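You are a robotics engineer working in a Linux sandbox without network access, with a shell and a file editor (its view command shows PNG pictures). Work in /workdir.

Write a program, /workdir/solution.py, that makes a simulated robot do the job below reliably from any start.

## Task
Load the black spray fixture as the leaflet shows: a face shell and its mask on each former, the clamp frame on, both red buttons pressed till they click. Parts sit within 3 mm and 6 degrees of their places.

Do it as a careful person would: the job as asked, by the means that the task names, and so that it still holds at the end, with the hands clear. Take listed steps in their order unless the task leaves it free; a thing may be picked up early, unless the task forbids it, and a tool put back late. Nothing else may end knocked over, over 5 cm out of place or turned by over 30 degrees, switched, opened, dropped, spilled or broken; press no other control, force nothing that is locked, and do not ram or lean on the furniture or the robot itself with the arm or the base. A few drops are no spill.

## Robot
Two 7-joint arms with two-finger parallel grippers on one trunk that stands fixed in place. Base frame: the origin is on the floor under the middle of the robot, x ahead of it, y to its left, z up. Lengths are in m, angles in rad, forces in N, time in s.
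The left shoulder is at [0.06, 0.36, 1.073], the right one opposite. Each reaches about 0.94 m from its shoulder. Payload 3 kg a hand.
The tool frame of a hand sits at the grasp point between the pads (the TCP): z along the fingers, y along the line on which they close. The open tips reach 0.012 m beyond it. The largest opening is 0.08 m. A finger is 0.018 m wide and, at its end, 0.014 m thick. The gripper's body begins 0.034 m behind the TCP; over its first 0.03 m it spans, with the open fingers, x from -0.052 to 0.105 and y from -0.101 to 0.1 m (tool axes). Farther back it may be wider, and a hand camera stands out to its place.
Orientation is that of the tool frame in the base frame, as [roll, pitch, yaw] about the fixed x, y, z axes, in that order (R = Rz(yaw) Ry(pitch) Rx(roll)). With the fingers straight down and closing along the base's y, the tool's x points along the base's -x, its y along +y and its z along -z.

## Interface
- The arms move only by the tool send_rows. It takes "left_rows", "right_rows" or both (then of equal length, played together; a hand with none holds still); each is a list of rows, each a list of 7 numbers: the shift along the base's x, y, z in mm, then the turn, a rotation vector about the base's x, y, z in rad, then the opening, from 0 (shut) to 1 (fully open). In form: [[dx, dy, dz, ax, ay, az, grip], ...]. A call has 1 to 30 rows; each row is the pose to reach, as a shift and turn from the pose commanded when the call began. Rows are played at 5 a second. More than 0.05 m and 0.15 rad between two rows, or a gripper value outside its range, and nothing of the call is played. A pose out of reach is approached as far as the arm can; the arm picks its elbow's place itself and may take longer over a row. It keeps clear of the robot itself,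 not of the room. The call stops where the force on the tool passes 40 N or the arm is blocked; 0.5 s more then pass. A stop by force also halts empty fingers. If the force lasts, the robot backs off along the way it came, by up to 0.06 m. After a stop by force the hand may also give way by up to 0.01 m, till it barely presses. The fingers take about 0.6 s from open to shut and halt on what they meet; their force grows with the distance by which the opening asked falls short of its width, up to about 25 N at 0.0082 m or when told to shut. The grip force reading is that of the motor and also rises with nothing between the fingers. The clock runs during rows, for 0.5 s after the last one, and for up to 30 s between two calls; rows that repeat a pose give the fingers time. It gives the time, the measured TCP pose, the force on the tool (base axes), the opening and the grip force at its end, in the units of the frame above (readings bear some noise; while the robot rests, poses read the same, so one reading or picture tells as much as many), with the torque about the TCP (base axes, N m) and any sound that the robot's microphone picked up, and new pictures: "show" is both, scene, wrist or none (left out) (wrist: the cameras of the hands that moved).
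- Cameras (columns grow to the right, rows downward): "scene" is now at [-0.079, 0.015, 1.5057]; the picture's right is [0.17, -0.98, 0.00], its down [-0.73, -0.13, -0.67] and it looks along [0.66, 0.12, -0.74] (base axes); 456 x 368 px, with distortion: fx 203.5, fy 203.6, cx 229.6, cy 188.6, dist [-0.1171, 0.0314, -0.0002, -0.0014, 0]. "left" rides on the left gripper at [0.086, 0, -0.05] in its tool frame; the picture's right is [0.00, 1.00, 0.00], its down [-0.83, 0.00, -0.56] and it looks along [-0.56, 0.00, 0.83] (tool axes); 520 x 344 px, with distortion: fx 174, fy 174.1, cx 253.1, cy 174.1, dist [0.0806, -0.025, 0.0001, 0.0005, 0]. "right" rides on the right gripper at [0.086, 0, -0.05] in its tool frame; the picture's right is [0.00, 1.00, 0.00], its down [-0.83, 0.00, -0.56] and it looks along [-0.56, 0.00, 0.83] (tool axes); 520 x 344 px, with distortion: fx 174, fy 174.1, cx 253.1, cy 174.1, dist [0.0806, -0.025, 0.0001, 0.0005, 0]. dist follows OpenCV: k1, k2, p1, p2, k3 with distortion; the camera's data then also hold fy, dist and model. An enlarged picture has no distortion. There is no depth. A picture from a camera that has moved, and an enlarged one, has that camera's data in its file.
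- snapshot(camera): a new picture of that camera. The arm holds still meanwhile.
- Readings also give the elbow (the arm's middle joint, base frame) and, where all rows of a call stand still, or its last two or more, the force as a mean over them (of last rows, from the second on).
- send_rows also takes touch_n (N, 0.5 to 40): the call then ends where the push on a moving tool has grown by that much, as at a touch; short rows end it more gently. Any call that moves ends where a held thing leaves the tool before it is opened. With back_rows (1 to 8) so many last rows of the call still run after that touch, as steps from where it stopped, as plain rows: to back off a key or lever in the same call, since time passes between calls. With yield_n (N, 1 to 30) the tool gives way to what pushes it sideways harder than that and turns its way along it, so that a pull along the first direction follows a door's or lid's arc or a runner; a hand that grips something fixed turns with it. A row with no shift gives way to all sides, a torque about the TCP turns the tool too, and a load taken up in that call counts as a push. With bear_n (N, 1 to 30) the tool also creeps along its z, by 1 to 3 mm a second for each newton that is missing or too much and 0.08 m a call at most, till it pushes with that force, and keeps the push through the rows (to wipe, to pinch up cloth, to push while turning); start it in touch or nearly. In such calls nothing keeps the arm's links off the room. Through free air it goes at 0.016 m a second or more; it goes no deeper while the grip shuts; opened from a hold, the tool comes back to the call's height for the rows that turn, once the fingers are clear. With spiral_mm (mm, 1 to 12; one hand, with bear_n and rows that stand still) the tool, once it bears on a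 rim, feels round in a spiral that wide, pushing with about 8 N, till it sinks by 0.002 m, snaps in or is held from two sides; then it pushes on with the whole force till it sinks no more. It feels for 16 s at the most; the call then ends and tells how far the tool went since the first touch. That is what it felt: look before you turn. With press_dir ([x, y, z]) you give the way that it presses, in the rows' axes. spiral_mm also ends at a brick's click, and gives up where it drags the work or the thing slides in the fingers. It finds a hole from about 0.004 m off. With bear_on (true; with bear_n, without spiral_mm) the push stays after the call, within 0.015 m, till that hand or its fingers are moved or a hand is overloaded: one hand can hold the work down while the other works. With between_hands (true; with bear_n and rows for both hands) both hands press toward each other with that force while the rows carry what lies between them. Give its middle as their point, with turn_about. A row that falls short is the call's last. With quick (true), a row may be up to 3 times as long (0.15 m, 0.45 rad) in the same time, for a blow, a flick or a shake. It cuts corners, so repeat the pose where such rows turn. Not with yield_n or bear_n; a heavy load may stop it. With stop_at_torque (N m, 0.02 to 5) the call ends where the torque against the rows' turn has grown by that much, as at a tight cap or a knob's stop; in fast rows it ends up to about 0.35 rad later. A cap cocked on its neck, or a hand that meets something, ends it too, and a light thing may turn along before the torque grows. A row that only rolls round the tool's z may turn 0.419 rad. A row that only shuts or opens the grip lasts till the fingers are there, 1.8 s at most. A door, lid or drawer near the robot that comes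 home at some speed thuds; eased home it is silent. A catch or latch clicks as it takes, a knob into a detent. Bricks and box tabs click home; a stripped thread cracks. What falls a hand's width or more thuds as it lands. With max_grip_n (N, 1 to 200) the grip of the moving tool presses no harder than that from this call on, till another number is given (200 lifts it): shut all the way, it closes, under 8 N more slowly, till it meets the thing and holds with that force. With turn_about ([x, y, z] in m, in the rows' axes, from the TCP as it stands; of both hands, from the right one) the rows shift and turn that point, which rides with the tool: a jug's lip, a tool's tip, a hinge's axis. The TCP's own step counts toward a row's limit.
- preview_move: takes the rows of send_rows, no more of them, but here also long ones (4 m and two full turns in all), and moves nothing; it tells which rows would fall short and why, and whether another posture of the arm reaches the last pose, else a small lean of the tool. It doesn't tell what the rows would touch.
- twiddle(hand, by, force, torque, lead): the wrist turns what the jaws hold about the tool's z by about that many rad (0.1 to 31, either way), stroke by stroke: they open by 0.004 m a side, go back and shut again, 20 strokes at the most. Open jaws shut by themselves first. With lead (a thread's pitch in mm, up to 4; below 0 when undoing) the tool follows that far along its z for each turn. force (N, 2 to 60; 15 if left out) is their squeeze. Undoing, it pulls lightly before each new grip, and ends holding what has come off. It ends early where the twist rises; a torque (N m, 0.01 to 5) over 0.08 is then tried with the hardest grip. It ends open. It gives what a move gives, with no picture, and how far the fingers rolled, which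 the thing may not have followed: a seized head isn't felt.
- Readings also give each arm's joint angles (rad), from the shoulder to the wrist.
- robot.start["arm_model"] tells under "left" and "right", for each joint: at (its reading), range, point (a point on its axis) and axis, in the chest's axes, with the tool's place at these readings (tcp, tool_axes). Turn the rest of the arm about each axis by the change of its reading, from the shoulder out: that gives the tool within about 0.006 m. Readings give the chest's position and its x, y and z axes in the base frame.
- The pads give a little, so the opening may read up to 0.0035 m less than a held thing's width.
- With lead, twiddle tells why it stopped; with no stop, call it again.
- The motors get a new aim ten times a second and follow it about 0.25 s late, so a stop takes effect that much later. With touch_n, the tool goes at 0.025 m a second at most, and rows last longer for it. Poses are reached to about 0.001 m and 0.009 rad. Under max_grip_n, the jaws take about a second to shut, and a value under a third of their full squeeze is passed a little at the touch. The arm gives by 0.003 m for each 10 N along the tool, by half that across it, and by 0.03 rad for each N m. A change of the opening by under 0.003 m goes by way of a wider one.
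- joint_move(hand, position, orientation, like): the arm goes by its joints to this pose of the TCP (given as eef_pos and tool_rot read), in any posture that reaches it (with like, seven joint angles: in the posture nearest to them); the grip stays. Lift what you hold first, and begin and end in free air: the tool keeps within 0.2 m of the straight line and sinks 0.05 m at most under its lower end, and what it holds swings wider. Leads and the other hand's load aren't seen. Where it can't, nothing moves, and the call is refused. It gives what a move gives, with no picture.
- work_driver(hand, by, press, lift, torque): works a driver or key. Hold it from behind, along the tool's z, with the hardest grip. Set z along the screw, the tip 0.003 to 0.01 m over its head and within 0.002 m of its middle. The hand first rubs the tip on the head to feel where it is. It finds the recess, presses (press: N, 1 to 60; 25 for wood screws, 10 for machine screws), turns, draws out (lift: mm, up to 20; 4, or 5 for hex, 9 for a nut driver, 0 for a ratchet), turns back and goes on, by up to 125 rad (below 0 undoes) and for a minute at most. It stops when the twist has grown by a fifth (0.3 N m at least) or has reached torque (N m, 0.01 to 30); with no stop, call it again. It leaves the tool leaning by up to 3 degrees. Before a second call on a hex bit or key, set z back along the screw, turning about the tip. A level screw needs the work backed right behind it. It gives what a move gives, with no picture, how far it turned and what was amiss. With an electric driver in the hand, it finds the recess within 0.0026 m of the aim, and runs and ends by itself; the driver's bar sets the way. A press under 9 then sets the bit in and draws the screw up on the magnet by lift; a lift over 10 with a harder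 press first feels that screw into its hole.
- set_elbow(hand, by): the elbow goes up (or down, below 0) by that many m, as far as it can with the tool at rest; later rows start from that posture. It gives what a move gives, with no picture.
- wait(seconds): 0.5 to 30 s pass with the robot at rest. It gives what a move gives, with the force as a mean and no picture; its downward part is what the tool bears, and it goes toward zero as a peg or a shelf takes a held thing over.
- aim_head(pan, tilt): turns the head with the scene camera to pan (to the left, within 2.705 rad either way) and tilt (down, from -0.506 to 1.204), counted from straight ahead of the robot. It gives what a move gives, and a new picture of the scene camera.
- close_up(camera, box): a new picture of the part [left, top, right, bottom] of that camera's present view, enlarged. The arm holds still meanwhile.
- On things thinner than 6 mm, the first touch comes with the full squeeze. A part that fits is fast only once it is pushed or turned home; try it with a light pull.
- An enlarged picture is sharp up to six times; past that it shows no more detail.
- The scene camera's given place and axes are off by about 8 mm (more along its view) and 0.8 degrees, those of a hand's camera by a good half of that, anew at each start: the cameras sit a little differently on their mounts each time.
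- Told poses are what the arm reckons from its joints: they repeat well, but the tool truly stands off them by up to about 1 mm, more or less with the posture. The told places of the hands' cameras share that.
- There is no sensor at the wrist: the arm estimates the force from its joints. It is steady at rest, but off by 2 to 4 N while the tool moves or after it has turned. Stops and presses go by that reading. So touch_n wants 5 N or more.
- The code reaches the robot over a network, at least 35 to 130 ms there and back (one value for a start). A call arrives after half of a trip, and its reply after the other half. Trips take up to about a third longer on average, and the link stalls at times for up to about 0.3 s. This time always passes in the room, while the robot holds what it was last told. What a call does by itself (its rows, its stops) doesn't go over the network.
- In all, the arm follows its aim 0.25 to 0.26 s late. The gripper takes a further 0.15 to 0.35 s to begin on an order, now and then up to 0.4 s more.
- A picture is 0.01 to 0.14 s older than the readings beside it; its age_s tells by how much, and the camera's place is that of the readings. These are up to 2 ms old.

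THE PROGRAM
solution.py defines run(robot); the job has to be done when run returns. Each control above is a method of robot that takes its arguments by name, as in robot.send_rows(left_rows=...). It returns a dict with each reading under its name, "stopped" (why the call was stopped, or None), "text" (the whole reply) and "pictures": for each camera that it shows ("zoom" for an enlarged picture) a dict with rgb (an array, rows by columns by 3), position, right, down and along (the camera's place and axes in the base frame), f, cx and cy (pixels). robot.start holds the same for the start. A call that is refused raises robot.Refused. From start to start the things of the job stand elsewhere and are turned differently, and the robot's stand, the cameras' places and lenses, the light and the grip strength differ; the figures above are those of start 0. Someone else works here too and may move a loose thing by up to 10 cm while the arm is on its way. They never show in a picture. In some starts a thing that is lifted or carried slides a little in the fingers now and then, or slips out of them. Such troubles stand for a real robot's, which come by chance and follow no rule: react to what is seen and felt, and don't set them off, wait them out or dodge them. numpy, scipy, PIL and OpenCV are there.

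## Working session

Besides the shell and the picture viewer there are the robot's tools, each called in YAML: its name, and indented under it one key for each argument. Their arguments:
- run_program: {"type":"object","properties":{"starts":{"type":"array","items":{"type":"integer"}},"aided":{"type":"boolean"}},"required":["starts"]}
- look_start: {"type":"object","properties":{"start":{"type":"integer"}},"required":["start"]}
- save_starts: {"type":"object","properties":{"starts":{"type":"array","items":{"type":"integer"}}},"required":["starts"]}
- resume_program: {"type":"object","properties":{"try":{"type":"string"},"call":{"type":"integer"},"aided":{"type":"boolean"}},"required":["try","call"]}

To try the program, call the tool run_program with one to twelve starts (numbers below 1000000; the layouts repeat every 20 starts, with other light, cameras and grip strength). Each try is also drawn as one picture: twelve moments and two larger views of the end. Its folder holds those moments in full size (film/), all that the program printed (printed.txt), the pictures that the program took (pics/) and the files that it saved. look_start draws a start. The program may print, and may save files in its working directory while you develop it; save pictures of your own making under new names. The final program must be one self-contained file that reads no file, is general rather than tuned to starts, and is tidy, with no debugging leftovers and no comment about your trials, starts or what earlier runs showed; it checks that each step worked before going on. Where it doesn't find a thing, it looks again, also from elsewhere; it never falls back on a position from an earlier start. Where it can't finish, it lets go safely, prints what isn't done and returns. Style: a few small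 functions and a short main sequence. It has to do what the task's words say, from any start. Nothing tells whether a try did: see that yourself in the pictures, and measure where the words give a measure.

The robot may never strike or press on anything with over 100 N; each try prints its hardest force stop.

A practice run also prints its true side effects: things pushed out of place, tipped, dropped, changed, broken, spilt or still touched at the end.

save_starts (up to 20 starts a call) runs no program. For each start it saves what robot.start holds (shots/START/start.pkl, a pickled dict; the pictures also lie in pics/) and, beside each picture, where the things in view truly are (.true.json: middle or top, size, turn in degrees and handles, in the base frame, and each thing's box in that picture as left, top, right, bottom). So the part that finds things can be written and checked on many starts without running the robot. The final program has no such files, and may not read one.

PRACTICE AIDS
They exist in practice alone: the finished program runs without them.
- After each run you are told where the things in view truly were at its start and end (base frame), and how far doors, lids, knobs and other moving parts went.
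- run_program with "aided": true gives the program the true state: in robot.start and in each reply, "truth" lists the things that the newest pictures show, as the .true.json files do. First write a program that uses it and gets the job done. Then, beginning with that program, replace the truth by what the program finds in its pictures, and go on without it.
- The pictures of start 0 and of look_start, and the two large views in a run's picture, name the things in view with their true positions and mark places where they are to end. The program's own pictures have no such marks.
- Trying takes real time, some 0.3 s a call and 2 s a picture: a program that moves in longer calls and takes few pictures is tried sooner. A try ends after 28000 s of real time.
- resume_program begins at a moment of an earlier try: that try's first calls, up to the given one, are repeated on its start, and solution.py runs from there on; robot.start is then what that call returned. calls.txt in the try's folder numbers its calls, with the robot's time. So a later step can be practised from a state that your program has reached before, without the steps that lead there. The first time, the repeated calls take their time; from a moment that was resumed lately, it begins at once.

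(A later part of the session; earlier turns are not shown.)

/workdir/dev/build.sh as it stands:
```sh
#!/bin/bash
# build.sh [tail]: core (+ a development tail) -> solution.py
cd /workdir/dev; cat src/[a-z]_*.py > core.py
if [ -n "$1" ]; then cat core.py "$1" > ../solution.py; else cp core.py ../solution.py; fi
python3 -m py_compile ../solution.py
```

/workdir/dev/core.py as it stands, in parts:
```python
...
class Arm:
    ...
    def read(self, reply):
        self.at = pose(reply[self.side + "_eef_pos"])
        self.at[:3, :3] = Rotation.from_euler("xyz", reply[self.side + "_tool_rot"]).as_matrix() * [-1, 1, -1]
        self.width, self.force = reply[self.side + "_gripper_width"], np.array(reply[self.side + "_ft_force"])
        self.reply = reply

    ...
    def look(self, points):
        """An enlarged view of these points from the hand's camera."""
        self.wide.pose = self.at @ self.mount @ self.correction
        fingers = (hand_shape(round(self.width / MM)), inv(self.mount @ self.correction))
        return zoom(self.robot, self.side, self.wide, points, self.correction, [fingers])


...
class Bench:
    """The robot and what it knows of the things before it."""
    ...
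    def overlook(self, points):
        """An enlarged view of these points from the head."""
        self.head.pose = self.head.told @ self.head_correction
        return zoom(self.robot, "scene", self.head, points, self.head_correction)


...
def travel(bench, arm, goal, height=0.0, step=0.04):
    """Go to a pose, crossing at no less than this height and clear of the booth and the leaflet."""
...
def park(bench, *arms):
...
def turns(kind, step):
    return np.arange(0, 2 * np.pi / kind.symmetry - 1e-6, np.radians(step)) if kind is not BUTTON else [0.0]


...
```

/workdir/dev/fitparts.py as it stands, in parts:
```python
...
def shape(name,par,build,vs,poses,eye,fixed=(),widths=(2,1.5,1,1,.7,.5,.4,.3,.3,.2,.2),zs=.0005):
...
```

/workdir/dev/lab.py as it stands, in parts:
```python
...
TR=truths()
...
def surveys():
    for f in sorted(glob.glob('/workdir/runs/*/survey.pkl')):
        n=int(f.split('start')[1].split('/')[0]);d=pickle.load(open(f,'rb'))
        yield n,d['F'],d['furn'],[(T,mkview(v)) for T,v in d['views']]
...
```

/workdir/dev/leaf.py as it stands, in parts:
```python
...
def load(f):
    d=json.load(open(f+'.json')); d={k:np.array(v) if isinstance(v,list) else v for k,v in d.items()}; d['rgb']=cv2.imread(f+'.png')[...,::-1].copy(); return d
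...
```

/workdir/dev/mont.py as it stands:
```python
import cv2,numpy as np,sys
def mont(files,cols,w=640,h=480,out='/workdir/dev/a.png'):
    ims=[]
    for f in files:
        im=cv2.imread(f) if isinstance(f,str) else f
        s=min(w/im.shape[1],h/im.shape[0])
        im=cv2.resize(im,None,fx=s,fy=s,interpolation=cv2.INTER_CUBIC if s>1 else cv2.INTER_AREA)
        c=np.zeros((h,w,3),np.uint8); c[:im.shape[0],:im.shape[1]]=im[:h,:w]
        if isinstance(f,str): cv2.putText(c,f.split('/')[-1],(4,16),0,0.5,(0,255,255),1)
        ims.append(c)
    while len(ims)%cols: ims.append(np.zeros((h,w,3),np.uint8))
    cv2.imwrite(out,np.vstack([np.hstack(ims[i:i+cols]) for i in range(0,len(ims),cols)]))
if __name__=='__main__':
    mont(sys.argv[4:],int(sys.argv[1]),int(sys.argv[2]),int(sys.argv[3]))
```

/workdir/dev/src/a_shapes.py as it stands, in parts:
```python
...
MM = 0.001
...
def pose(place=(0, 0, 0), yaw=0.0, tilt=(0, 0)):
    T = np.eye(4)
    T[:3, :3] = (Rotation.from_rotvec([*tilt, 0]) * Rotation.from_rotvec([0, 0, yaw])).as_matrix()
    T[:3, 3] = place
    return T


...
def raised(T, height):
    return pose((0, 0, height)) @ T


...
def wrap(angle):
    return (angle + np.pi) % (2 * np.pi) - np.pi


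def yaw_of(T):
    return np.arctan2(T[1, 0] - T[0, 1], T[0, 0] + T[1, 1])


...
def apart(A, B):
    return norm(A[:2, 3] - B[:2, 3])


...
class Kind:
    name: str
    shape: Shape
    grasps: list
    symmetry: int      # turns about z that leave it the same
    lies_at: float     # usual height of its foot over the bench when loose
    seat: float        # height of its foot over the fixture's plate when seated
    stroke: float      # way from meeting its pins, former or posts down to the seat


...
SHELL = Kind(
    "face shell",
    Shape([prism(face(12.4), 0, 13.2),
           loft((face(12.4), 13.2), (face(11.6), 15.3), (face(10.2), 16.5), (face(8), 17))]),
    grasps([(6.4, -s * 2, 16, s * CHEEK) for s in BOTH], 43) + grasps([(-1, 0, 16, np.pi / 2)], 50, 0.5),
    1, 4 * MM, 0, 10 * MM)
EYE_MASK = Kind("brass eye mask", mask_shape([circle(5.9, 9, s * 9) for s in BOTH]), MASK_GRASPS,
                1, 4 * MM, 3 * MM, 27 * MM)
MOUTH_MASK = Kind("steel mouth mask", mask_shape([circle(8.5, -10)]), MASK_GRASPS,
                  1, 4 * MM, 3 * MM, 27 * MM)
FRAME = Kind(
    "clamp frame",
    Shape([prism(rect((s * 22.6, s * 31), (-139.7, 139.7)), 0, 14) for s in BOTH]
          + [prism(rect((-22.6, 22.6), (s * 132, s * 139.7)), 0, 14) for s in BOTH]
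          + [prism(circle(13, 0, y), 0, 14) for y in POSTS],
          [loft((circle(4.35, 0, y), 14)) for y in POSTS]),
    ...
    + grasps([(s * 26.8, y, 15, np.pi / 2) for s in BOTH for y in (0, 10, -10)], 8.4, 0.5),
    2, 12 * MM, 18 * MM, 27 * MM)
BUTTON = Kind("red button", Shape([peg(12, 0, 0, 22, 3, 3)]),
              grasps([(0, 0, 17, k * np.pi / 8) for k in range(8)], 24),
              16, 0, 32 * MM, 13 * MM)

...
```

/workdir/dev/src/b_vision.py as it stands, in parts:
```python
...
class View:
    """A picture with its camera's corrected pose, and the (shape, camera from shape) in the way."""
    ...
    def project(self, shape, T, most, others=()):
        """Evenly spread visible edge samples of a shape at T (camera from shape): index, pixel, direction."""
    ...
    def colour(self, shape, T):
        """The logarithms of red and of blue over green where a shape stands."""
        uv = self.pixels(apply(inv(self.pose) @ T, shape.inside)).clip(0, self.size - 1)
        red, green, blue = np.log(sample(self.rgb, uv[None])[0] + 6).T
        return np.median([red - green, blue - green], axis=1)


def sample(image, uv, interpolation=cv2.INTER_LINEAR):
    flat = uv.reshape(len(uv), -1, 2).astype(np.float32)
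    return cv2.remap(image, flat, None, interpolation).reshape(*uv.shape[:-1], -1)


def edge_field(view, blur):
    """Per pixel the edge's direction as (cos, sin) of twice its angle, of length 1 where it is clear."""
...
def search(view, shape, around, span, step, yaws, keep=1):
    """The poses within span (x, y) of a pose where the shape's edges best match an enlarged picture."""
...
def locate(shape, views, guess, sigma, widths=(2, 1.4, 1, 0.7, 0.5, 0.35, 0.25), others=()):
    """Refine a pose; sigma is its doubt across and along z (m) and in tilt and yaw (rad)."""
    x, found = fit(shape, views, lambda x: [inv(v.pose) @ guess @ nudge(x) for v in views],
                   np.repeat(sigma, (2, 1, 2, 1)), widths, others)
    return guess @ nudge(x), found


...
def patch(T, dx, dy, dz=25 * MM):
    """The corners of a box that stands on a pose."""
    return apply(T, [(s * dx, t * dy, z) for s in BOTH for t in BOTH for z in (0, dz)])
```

View /workdir/dev/a.png

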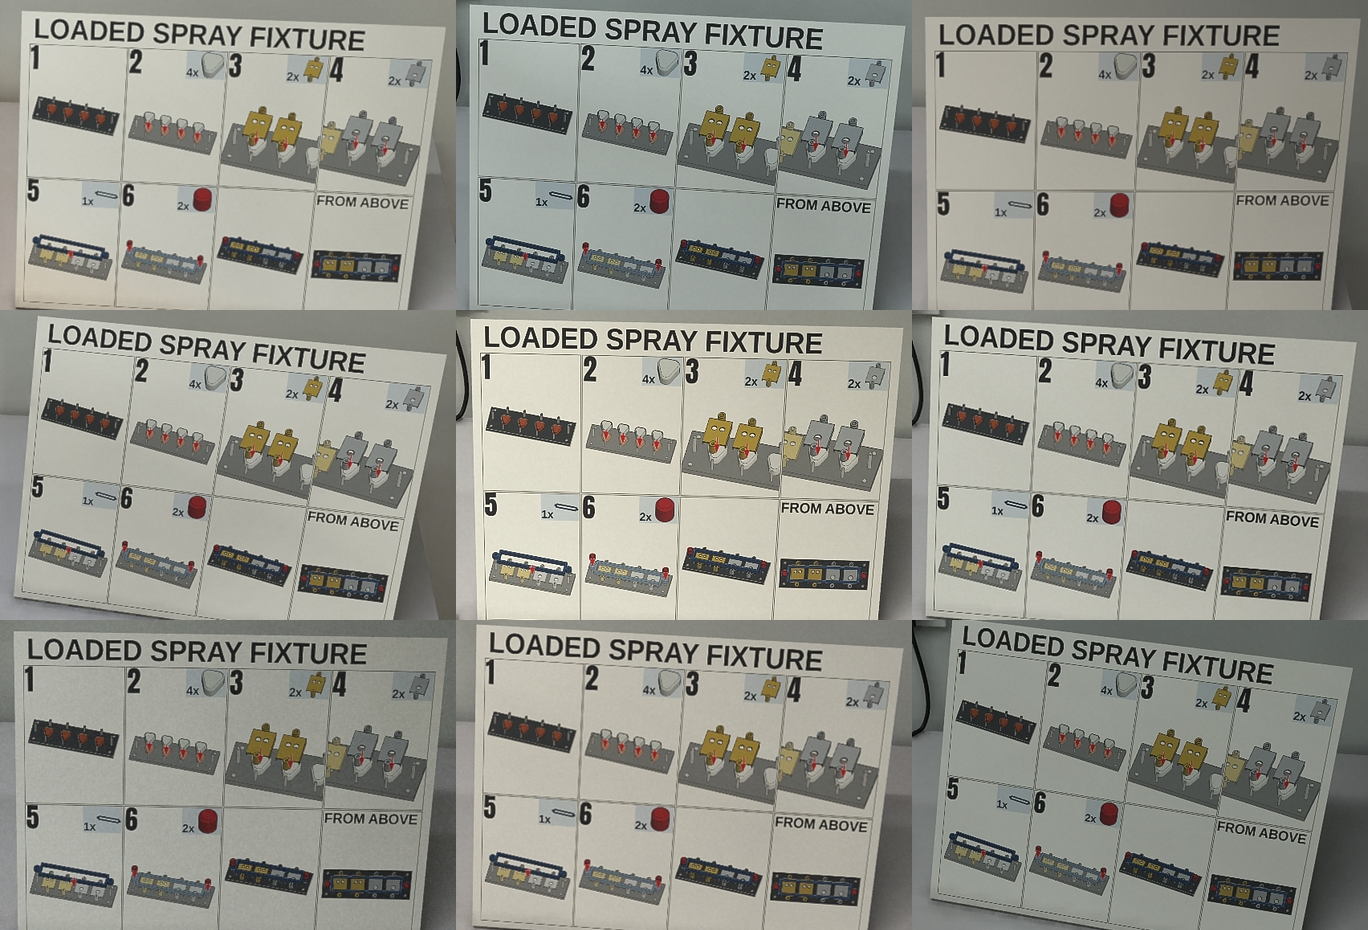

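```bash
cd /workdir/dev; python3 - <<'E'
s=open('src/a_shapes.py').read()
s=s.replace("""    shape: Shape
    grasps: list
    symmetry: int      # turns about z that leave it the same
""","""    shape: Shape
    grasps: list
    colour: tuple      # logarithms of red and of blue over green
    symmetry: int      # turns about z that leave it the same
""")
s=s.replace("    1, 4 * MM, 0, 10 * MM)","    (0, 0), 1, 4 * MM, 0, 10 * MM)")
s=s.replace("MASK_GRASPS,\n                1, 4","MASK_GRASPS,\n                (0.17, -0.85), 1, 4")
s=s.replace("MASK_GRASPS,\n                  1, 4","MASK_GRASPS,\n                  (0, 0), 1, 4")
s=s.replace("    2, 12 * MM, 18","    (-0.38, 0.33), 2, 12 * MM, 18")
s=s.replace("              16, 0, 32","              (1.2, 0.1), 16, 0, 32")
open('src/a_shapes.py','w').write(s)
E
./build.sh
cat > det1.py <<'E'
from lab import *
KINDS=[SHELL,EYE_MASK,MOUTH_MASK,FRAME,BUTTON]
def match(view,shape,T):
    T=inv(view.pose)@T
    field=edge_field(view,1.0)
    i,uv,d=view.project(shape,T,300)
    if len(i)<10: return 0
    dx,dy=d.T
    return (sample(field,uv[None])[0]*np.c_[dx*dx-dy*dy,2*dx*dy]).sum(1).mean()
STEP={SHELL:10,EYE_MASK:6,MOUTH_MASK:6,FRAME:2,BUTTON:30}
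for n,F,furn,views in surveys():
    t0=time.time()
    for k in KINDS:
        good,bad=[],[]
        for t,v in views:
            for sc,T in search(v,k.shape,raised(t,k.lies_at),(0.16,0.155),3*MM,turns(k,STEP[k]),8):
                if norm(v.colour(k.shape,T)-k.colour)>0.4: continue
                P,f=locate(k.shape,[v],T,(0.004,0.001,0.01,0.05),(3,2,1.5,1))
                m=match(v,k.shape,P)
                Q=min((Q for kk,Q in TR[n%20] if kk is k),key=lambda Q:apart(P,Q))
                dy=np.degrees(wrap((yaw_of(P)-yaw_of(Q))*k.symmetry)/k.symmetry)
                if apart(P,Q)<0.012: good.append((round(m,2),round(sc,2),round(f,2),int(dy) if k is not BUTTON else 0))
                else: bad.append((round(m,2),round(sc,2),round(f,2),*np.round((inv(F)@P)[:2,3],2)))
        f=lambda L:' '.join('('+','.join(str(float(x)) for x in a)+')' for a in L)
        print(n,k.name[:6],len(good),'worst',f(sorted(good)[:1]),'flips',[g[3] for g in good if abs(g[3])>8],'| bad',f(sorted(bad)[::-1][:1]))
    print(round(time.time()-t0,1))
E
python3 det1.py
```

```text
0 face s 5 worst (0.67,0.64,0.63,107.0) flips [107] | bad (0.62,0.65,0.63,-0.03,-0.16)
0 brass  2 worst (0.63,0.56,0.67,-1.0) flips [] | bad 
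0 steel  2 worst (0.57,0.46,0.67,0.0) flips [] | bad (0.45,0.44,0.55,0.03,-0.43)
0 clamp  1 worst (0.79,0.79,0.79,0.0) flips [] | bad (0.36,0.4,0.38,-0.1,0.01)
0 red bu 2 worst (0.81,0.77,0.75,0.0) flips [] | bad (0.31,0.33,0.47,0.11,-0.19)
45.6
10 face s 5 worst (0.62,0.62,0.64,129.0) flips [129] | bad (0.6,0.59,0.54,0.01,-0.42)
10 brass  2 worst (0.66,0.59,0.73,0.0) flips [] | bad (0.35,0.43,0.52,0.01,0.32)
10 steel  2 worst (0.56,0.46,0.75,0.0) flips [] | bad (0.44,0.48,0.64,-0.21,0.09)
10 clamp  1 worst (0.85,0.84,0.8,0.0) flips [] | bad 
10 red bu 2 worst (0.83,0.78,0.77,0.0) flips [] | bad 
43.4
101 face s 6 worst (0.57,0.56,0.57,118.0) flips [-119, 118] | bad (0.61,0.63,0.65,-0.03,-0.16)
101 brass  3 worst (0.66,0.53,0.69,0.0) flips [] | bad (0.26,0.4,0.48,-0.01,0.28)
101 steel  2 worst (0.58,0.52,0.74,0.0) flips [] | bad (0.42,0.47,0.56,0.02,-0.43)
101 clamp  1 worst (0.81,0.75,0.78,0.0) flips [] | bad 
101 red bu 2 worst (0.8,0.77,0.75,0.0) flips [] | bad 
43.8
102 face s 6 worst (0.82,0.78,0.74,0.0) flips [] | bad (0.61,0.62,0.61,-0.03,-0.16)
102 brass  2 worst (0.66,0.6,0.71,0.0) flips [] | bad (0.27,0.4,0.52,0.13,0.36)
102 steel  2 worst (0.52,0.44,0.71,0.0) flips [] | bad (0.46,0.54,0.63,-0.21,0.09)
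102 clamp  1 worst (0.84,0.84,0.8,0.0) flips [] | bad (0.31,0.43,0.38,-0.12,0.47)
102 red bu 2 worst (0.82,0.74,0.75,0.0) flips [] | bad (0.29,0.3,0.46,0.2,-0.29)
43.9
103 face s 6 worst (0.81,0.79,0.69,0.0) flips [] | bad (0.6,0.61,0.58,0.01,0.24)
103 brass  2 worst (0.71,0.67,0.75,0.0) flips [] | bad (0.4,0.41,0.46,0.01,0.26)
103 steel  2 worst (0.59,0.53,0.71,0.0) flips [179] | bad (0.45,0.47,0.54,-0.0,0.32)
103 clamp  1 worst (0.82,0.74,0.8,0.0) flips [] | bad 
103 red bu 2 worst (0.8,0.76,0.76,0.0) flips [] | bad (0.38,0.4,0.5,0.09,-0.32)
43.8
104 face s 5 worst (0.59,0.63,0.53,-116.0) flips [-116] | bad (0.59,0.62,0.64,-0.03,-0.16)
104 brass  3 worst (0.66,0.58,0.73,0.0) flips [] | bad (0.31,0.42,0.5,0.09,0.28)
104 steel  3 worst (0.46,0.44,0.64,0.0) flips [] | bad (0.43,0.43,0.59,-0.17,0.31)
104 clamp  1 worst (0.82,0.79,0.8,0.0) flips [] | bad (0.46,0.42,0.37,-0.1,0.2)
104 red bu 2 worst (0.83,0.78,0.77,0.0) flips [] | bad 
44.5
105 face s 4 worst (0.87,0.82,0.79,0.0) flips [] | bad (0.61,0.63,0.62,-0.04,-0.16)
105 brass  2 worst (0.63,0.55,0.72,0.0) flips [] | bad (0.31,0.4,0.51,0.03,0.25)
105 steel  2 worst (0.64,0.6,0.75,0.0) flips [] | bad (0.44,0.48,0.66,0.13,-0.1)
105 clamp  1 worst (0.84,0.83,0.81,0.0) flips [] | bad 
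105 red bu 2 worst (0.82,0.79,0.76,0.0) flips [] | bad 
42.4
106 face s 6 worst (0.63,0.56,0.53,-111.0) flips [134, -111] | bad (0.62,0.63,0.65,-0.03,-0.16)
106 brass  3 worst (0.68,0.65,0.72,0.0) flips [] | bad (0.31,0.43,0.52,-0.03,0.27)
106 steel  3 worst (0.46,0.46,0.64,179.0) flips [179] | bad (0.43,0.44,0.56,0.02,-0.43)
106 clamp  1 worst (0.83,0.82,0.81,0.0) flips [] | bad 
106 red bu 2 worst (0.82,0.78,0.77,0.0) flips [] | bad 
42.3
107 face s 6 worst (0.6,0.58,0.6,-110.0) flips [-118, -110] | bad (0.53,0.58,0.6,0.12,0.09)
107 brass  2 worst (0.69,0.7,0.74,0.0) flips [] | bad (0.39,0.46,0.54,0.01,0.24)
107 steel  2 worst (0.64,0.58,0.75,0.0) flips [] | bad (0.45,0.46,0.57,0.01,-0.43)
107 clamp  1 worst (0.82,0.79,0.8,0.0) flips [] | bad (0.34,0.39,0.57,-0.05,-0.01)
107 red bu 2 worst (0.76,0.74,0.75,0.0) flips [] | bad 
41.2
108 face s 6 worst (0.6,0.56,0.47,107.0) flips [107] | bad (0.59,0.6,0.6,0.11,-0.17)
108 brass  2 worst (0.69,0.66,0.72,0.0) flips [] | bad 
108 steel  2 worst (0.53,0.49,0.71,0.0) flips [] | bad (0.46,0.48,0.56,0.02,-0.43)
108 clamp  1 worst (0.82,0.75,0.8,0.0) flips [] | bad 
108 red bu 2 worst (0.83,0.79,0.76,0.0) flips [] | bad 
41.7
109 face s 6 worst (0.81,0.79,0.7,0.0) flips [] | bad (0.59,0.62,0.62,-0.03,-0.16)
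109 brass  2 worst (0.65,0.55,0.68,0.0) flips [] | bad (0.29,0.4,0.48,-0.0,0.27)
109 steel  2 worst (0.63,0.51,0.76,0.0) flips [] | bad (0.46,0.52,0.66,-0.21,0.09)
109 clamp  1 worst (0.82,0.75,0.8,0.0) flips [] | bad 
109 red bu 2 worst (0.86,0.78,0.78,0.0) flips [] | bad 
40.4
```

```bash
cd /workdir/dev; cat > det2.py <<'E'
from lab import *
import cProfile,pstats
KINDS=[SHELL,EYE_MASK,MOUTH_MASK,FRAME,BUTTON]
STEP={SHELL:10,EYE_MASK:6,MOUTH_MASK:6,FRAME:2,BUTTON:30}
n,F,furn,views=next(surveys())
def f():
  for k in KINDS:
    t0=time.time()
    for t,v in views:
        search(v,k.shape,raised(t,k.lies_at),(0.16,0.155),3*MM,turns(k,STEP[k]),8)
    print(k.name,time.time()-t0,len(k.shape.points))
cProfile.run('f()','p.out');pstats.Stats('p.out').sort_stats('tottime').print_stats(8)
E
python3 det2.py | grep -v '^$'
```

```text
face shell 5.753450155258179 726
brass eye mask 9.552670955657959 1360
steel mouth mask 9.68995213508606 1360
clamp frame 15.033742427825928 2064
red button 0.2578589916229248 456
Wed Dec 23 05:23:21 2026    p.out
         344286 function calls in 40.288 seconds
   Ordered by: internal time
   List reduced from 133 to 8 due to restriction <8>
   ncalls  tottime  percall  cumtime  percall filename:lineno(function)
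       30   31.519    1.051   40.268    1.342 /workdir/dev/core.py:294(search)
     1482    5.471    0.004    5.471    0.004 {remap}
    25080    0.954    0.000    0.954    0.000 {method 'reduce' of 'numpy.ufunc' objects}
     7470    0.524    0.000    0.524    0.000 {method 'astype' of 'numpy.ndarray' objects}
     1482    0.424    0.000    1.247    0.001 /workdir/dev/core.py:127(hides)
    21834    0.192    0.000    0.192    0.000 /workdir/dev/core.py:131(<genexpr>)
     3234    0.162    0.000    0.196    0.000 /workdir/dev/core.py:29(pose)
     1482    0.100    0.000    1.968    0.001 /workdir/dev/core.py:260(project)
```

```bash
cd /workdir/dev; cat > t_arm.py <<'E'


def run(robot):
    import pickle
    b=Bench(robot); park(b,*b.arms)
    b.head = View(robot.aim_head(pan=0.2, tilt=0.6)["pictures"]["scene"])
    L,R=b.arms; log=[]
    for T in (pose((0.62,0.12,0.9)), pose((0.62,0.12,0.9),np.pi/2), pose((0.62,0.3,0.9),np.pi/2,(0.3,0)), pose((0.62,0.3,0.9),np.pi/2)):
        travel(b,L,T)
        v=b.overlook(patch(T@pose((-0.1,0.05,0)),0.2,0.2,0.35))
        log.append((L.at,{k:v_ for k,v_ in L.reply.items() if k!='pictures'},v.__dict__))
    travel(b,L,pose((0.55,0.15,0.9),np.pi/2))
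    travel(b,R,pose((0.5,-0.3,1.0),np.pi/2,(0.7,0)))
    v=R.look(patch(L.at@pose((0,0.1,-0.05)),0.2,0.2,0.45))
    log.append((L.at,{k:v_ for k,v_ in L.reply.items() if k!='pictures'},v.__dict__))
    pickle.dump((robot.start['arm_model'],robot.start['chest position'],log),open('log.pkl','wb'))
E
./build.sh t_arm.py; python3 -c "
import pickle,numpy as np
np.set_printoptions(precision=3,suppress=True,linewidth=170)
d=pickle.load(open('../shots/0/start.pkl','rb'))
for k,v in d['arm_model']['left'].items(): print(k,np.array(v).tolist())"
```

```text
at [0.23998, 0.07854, 0.0857, 2.0176, -0.00524, 1.04179, 0.33336]
range [[-2.86234, 2.86234], [-1.72788, 1.72788], [-2.86234, 2.86234], [0.10472, 3.03687], [-2.86234, 2.86234], [-0.57596, 3.12414], [-3.64774, 2.07694]]
point [[0.06, 0.36, 0.0], [0.06, 0.36, 0.0], [0.0841, 0.3541, 0.315], [0.162, 0.3278, 0.3086], [0.5157, 0.2075, 0.1875], [0.5157, 0.2075, 0.1875], [0.5994, 0.1788, 0.0808]]
axis [[0.0, 0.0, -1.0], [0.2377, 0.9713, 0.0], [-0.0762, 0.0186, -0.9969], [0.3198, 0.9475, -0.0067], [-0.8188, 0.2799, 0.5012], [0.3223, 0.9466, -0.0022], [-0.003, 0.0034, 1.0]]
slides [False, False, False, False, False, False, False]
tcp [0.5997, 0.1785, -0.0192]
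tool_axes [[-1.0, -0.0052, -0.003], [-0.0052, 1.0, -0.0034], [0.003, -0.0034, -1.0]]
```

run_program:
  starts: [4]

```text
start 4: the program crashed; ended at 29 s after 18 calls; force stops 0; side effects: none; picture: runs/008_start4/film.png
truly, at the start (base frame, m): white face shell middle [0.509, -0.161, 0.762], turned -78.0 degrees; brass eye mask middle [0.613, 0.398, 0.765], turned -87.0 degrees; white face shell middle [0.509, -0.229, 0.762], turned -105.0 degrees; brass eye mask middle [0.732, 0.481, 0.765], turned -92.0 degrees; white face shell middle [0.591, -0.161, 0.762], turned -98.0 degrees; steel mouth mask middle [0.597, 0.515, 0.765], turned -86.0 degrees; white face shell middle [0.591, -0.229, 0.762], turned -70.0 degrees; steel mouth mask middle [0.747, 0.393, 0.765], turned -88.0 degrees; blue clamp frame middle [0.697, 0.125, 0.769], turned -91.0 degrees; red clamp button middle [0.696, -0.231, 0.761], turned 137.0 degrees; red clamp button middle [0.692, -0.077, 0.761], turned -128.0 degrees; steel paint mask with 9 windows middle [0.4, 0.2, 0.76], turned -104.0 degrees; wooden rest middle [0.697, 0.125, 0.756], turned -91.0 degrees; tray of face shells middle [0.551, -0.195, 0.757], turned -90.0 degrees; steel paint mask with 15 windows middle [0.41, 0.45, 0.761], turned -84.0 degrees; tray of face masks middle [0.673, 0.439, 0.757], turned -90.0 degrees
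truly, at the end (base frame, m): white face shell middle [0.509, -0.161, 0.762], turned -78.0 degrees; brass eye mask middle [0.613, 0.398, 0.765], turned -87.0 degrees; white face shell middle [0.509, -0.229, 0.762], turned -105.0 degrees; brass eye mask middle [0.732, 0.481, 0.765], turned -92.0 degrees; white face shell middle [0.591, -0.161, 0.762], turned -98.0 degrees; steel mouth mask middle [0.597, 0.515, 0.765], turned -86.0 degrees; white face shell middle [0.591, -0.229, 0.762], turned -70.0 degrees; steel mouth mask middle [0.747, 0.393, 0.765], turned -88.0 degrees; blue clamp frame middle [0.697, 0.125, 0.769], turned -91.0 degrees; red clamp button middle [0.696, -0.231, 0.761], turned 137.0 degrees; red clamp button middle [0.692, -0.077, 0.761], turned -128.0 degrees; wooden rest middle [0.697, 0.125, 0.756], turned -91.0 degrees; steel paint mask with 9 windows middle [0.4, 0.2, 0.76], turned -104.0 degrees; tray of face shells middle [0.551, -0.195, 0.757], turned -90.0 degrees; tray of face masks middle [0.673, 0.439, 0.757], turned -90.0 degrees; steel paint mask with 15 windows middle [0.41, 0.45, 0.761], turned -84.0 degrees
truly, parts that move: red stop button of the right fume booth slides from 0 (shut) to 4 (open) mm: -0 at the start, -0 to -0 on the way, -0 at the end; green start button of the right fume booth slides from 0 (shut) to 4 (open) mm: -0 at the start, -0 to -0 on the way, -0 at the end; fan speed knob of the right fume booth turns from 0 (shut) to 120 (open) degrees: 0 at the start, 0 to 0 on the way, 0 at the end
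Traceback (most recent call last):
  File "solution.py", line 614, in run
    pickle.dump((robot.start['arm_model'],robot.start['chest position'],log),open('log.pkl','wb'))
    ~~~~~~~~~~~^^^^^^^^^^^^^^^^^^^^^^^^^^^^^^^^^^^^^^^^^^^^^^^^^^^^^^^^^^^^^^^^^^^^^^^^^^^^^^^^^^^
_pickle.PicklingError: Can't pickle <class '<run_path>.Shape'>: import of module '<run_path>' failed
```

```bash
cd /workdir/dev; ls ../runs/008_start4/pics/*zoom.png; python3 mont.py 3 520 430 ../runs/008_start4/pics/*zoom.png ../runs/008_start4/film/$(ls ../runs/008_start4/film | tail -1)
```

```text
../runs/008_start4/pics/010_zoom.png
../runs/008_start4/pics/013_zoom.png
../runs/008_start4/pics/015_zoom.png
../runs/008_start4/pics/017_zoom.png
../runs/008_start4/pics/021_zoom.png
```

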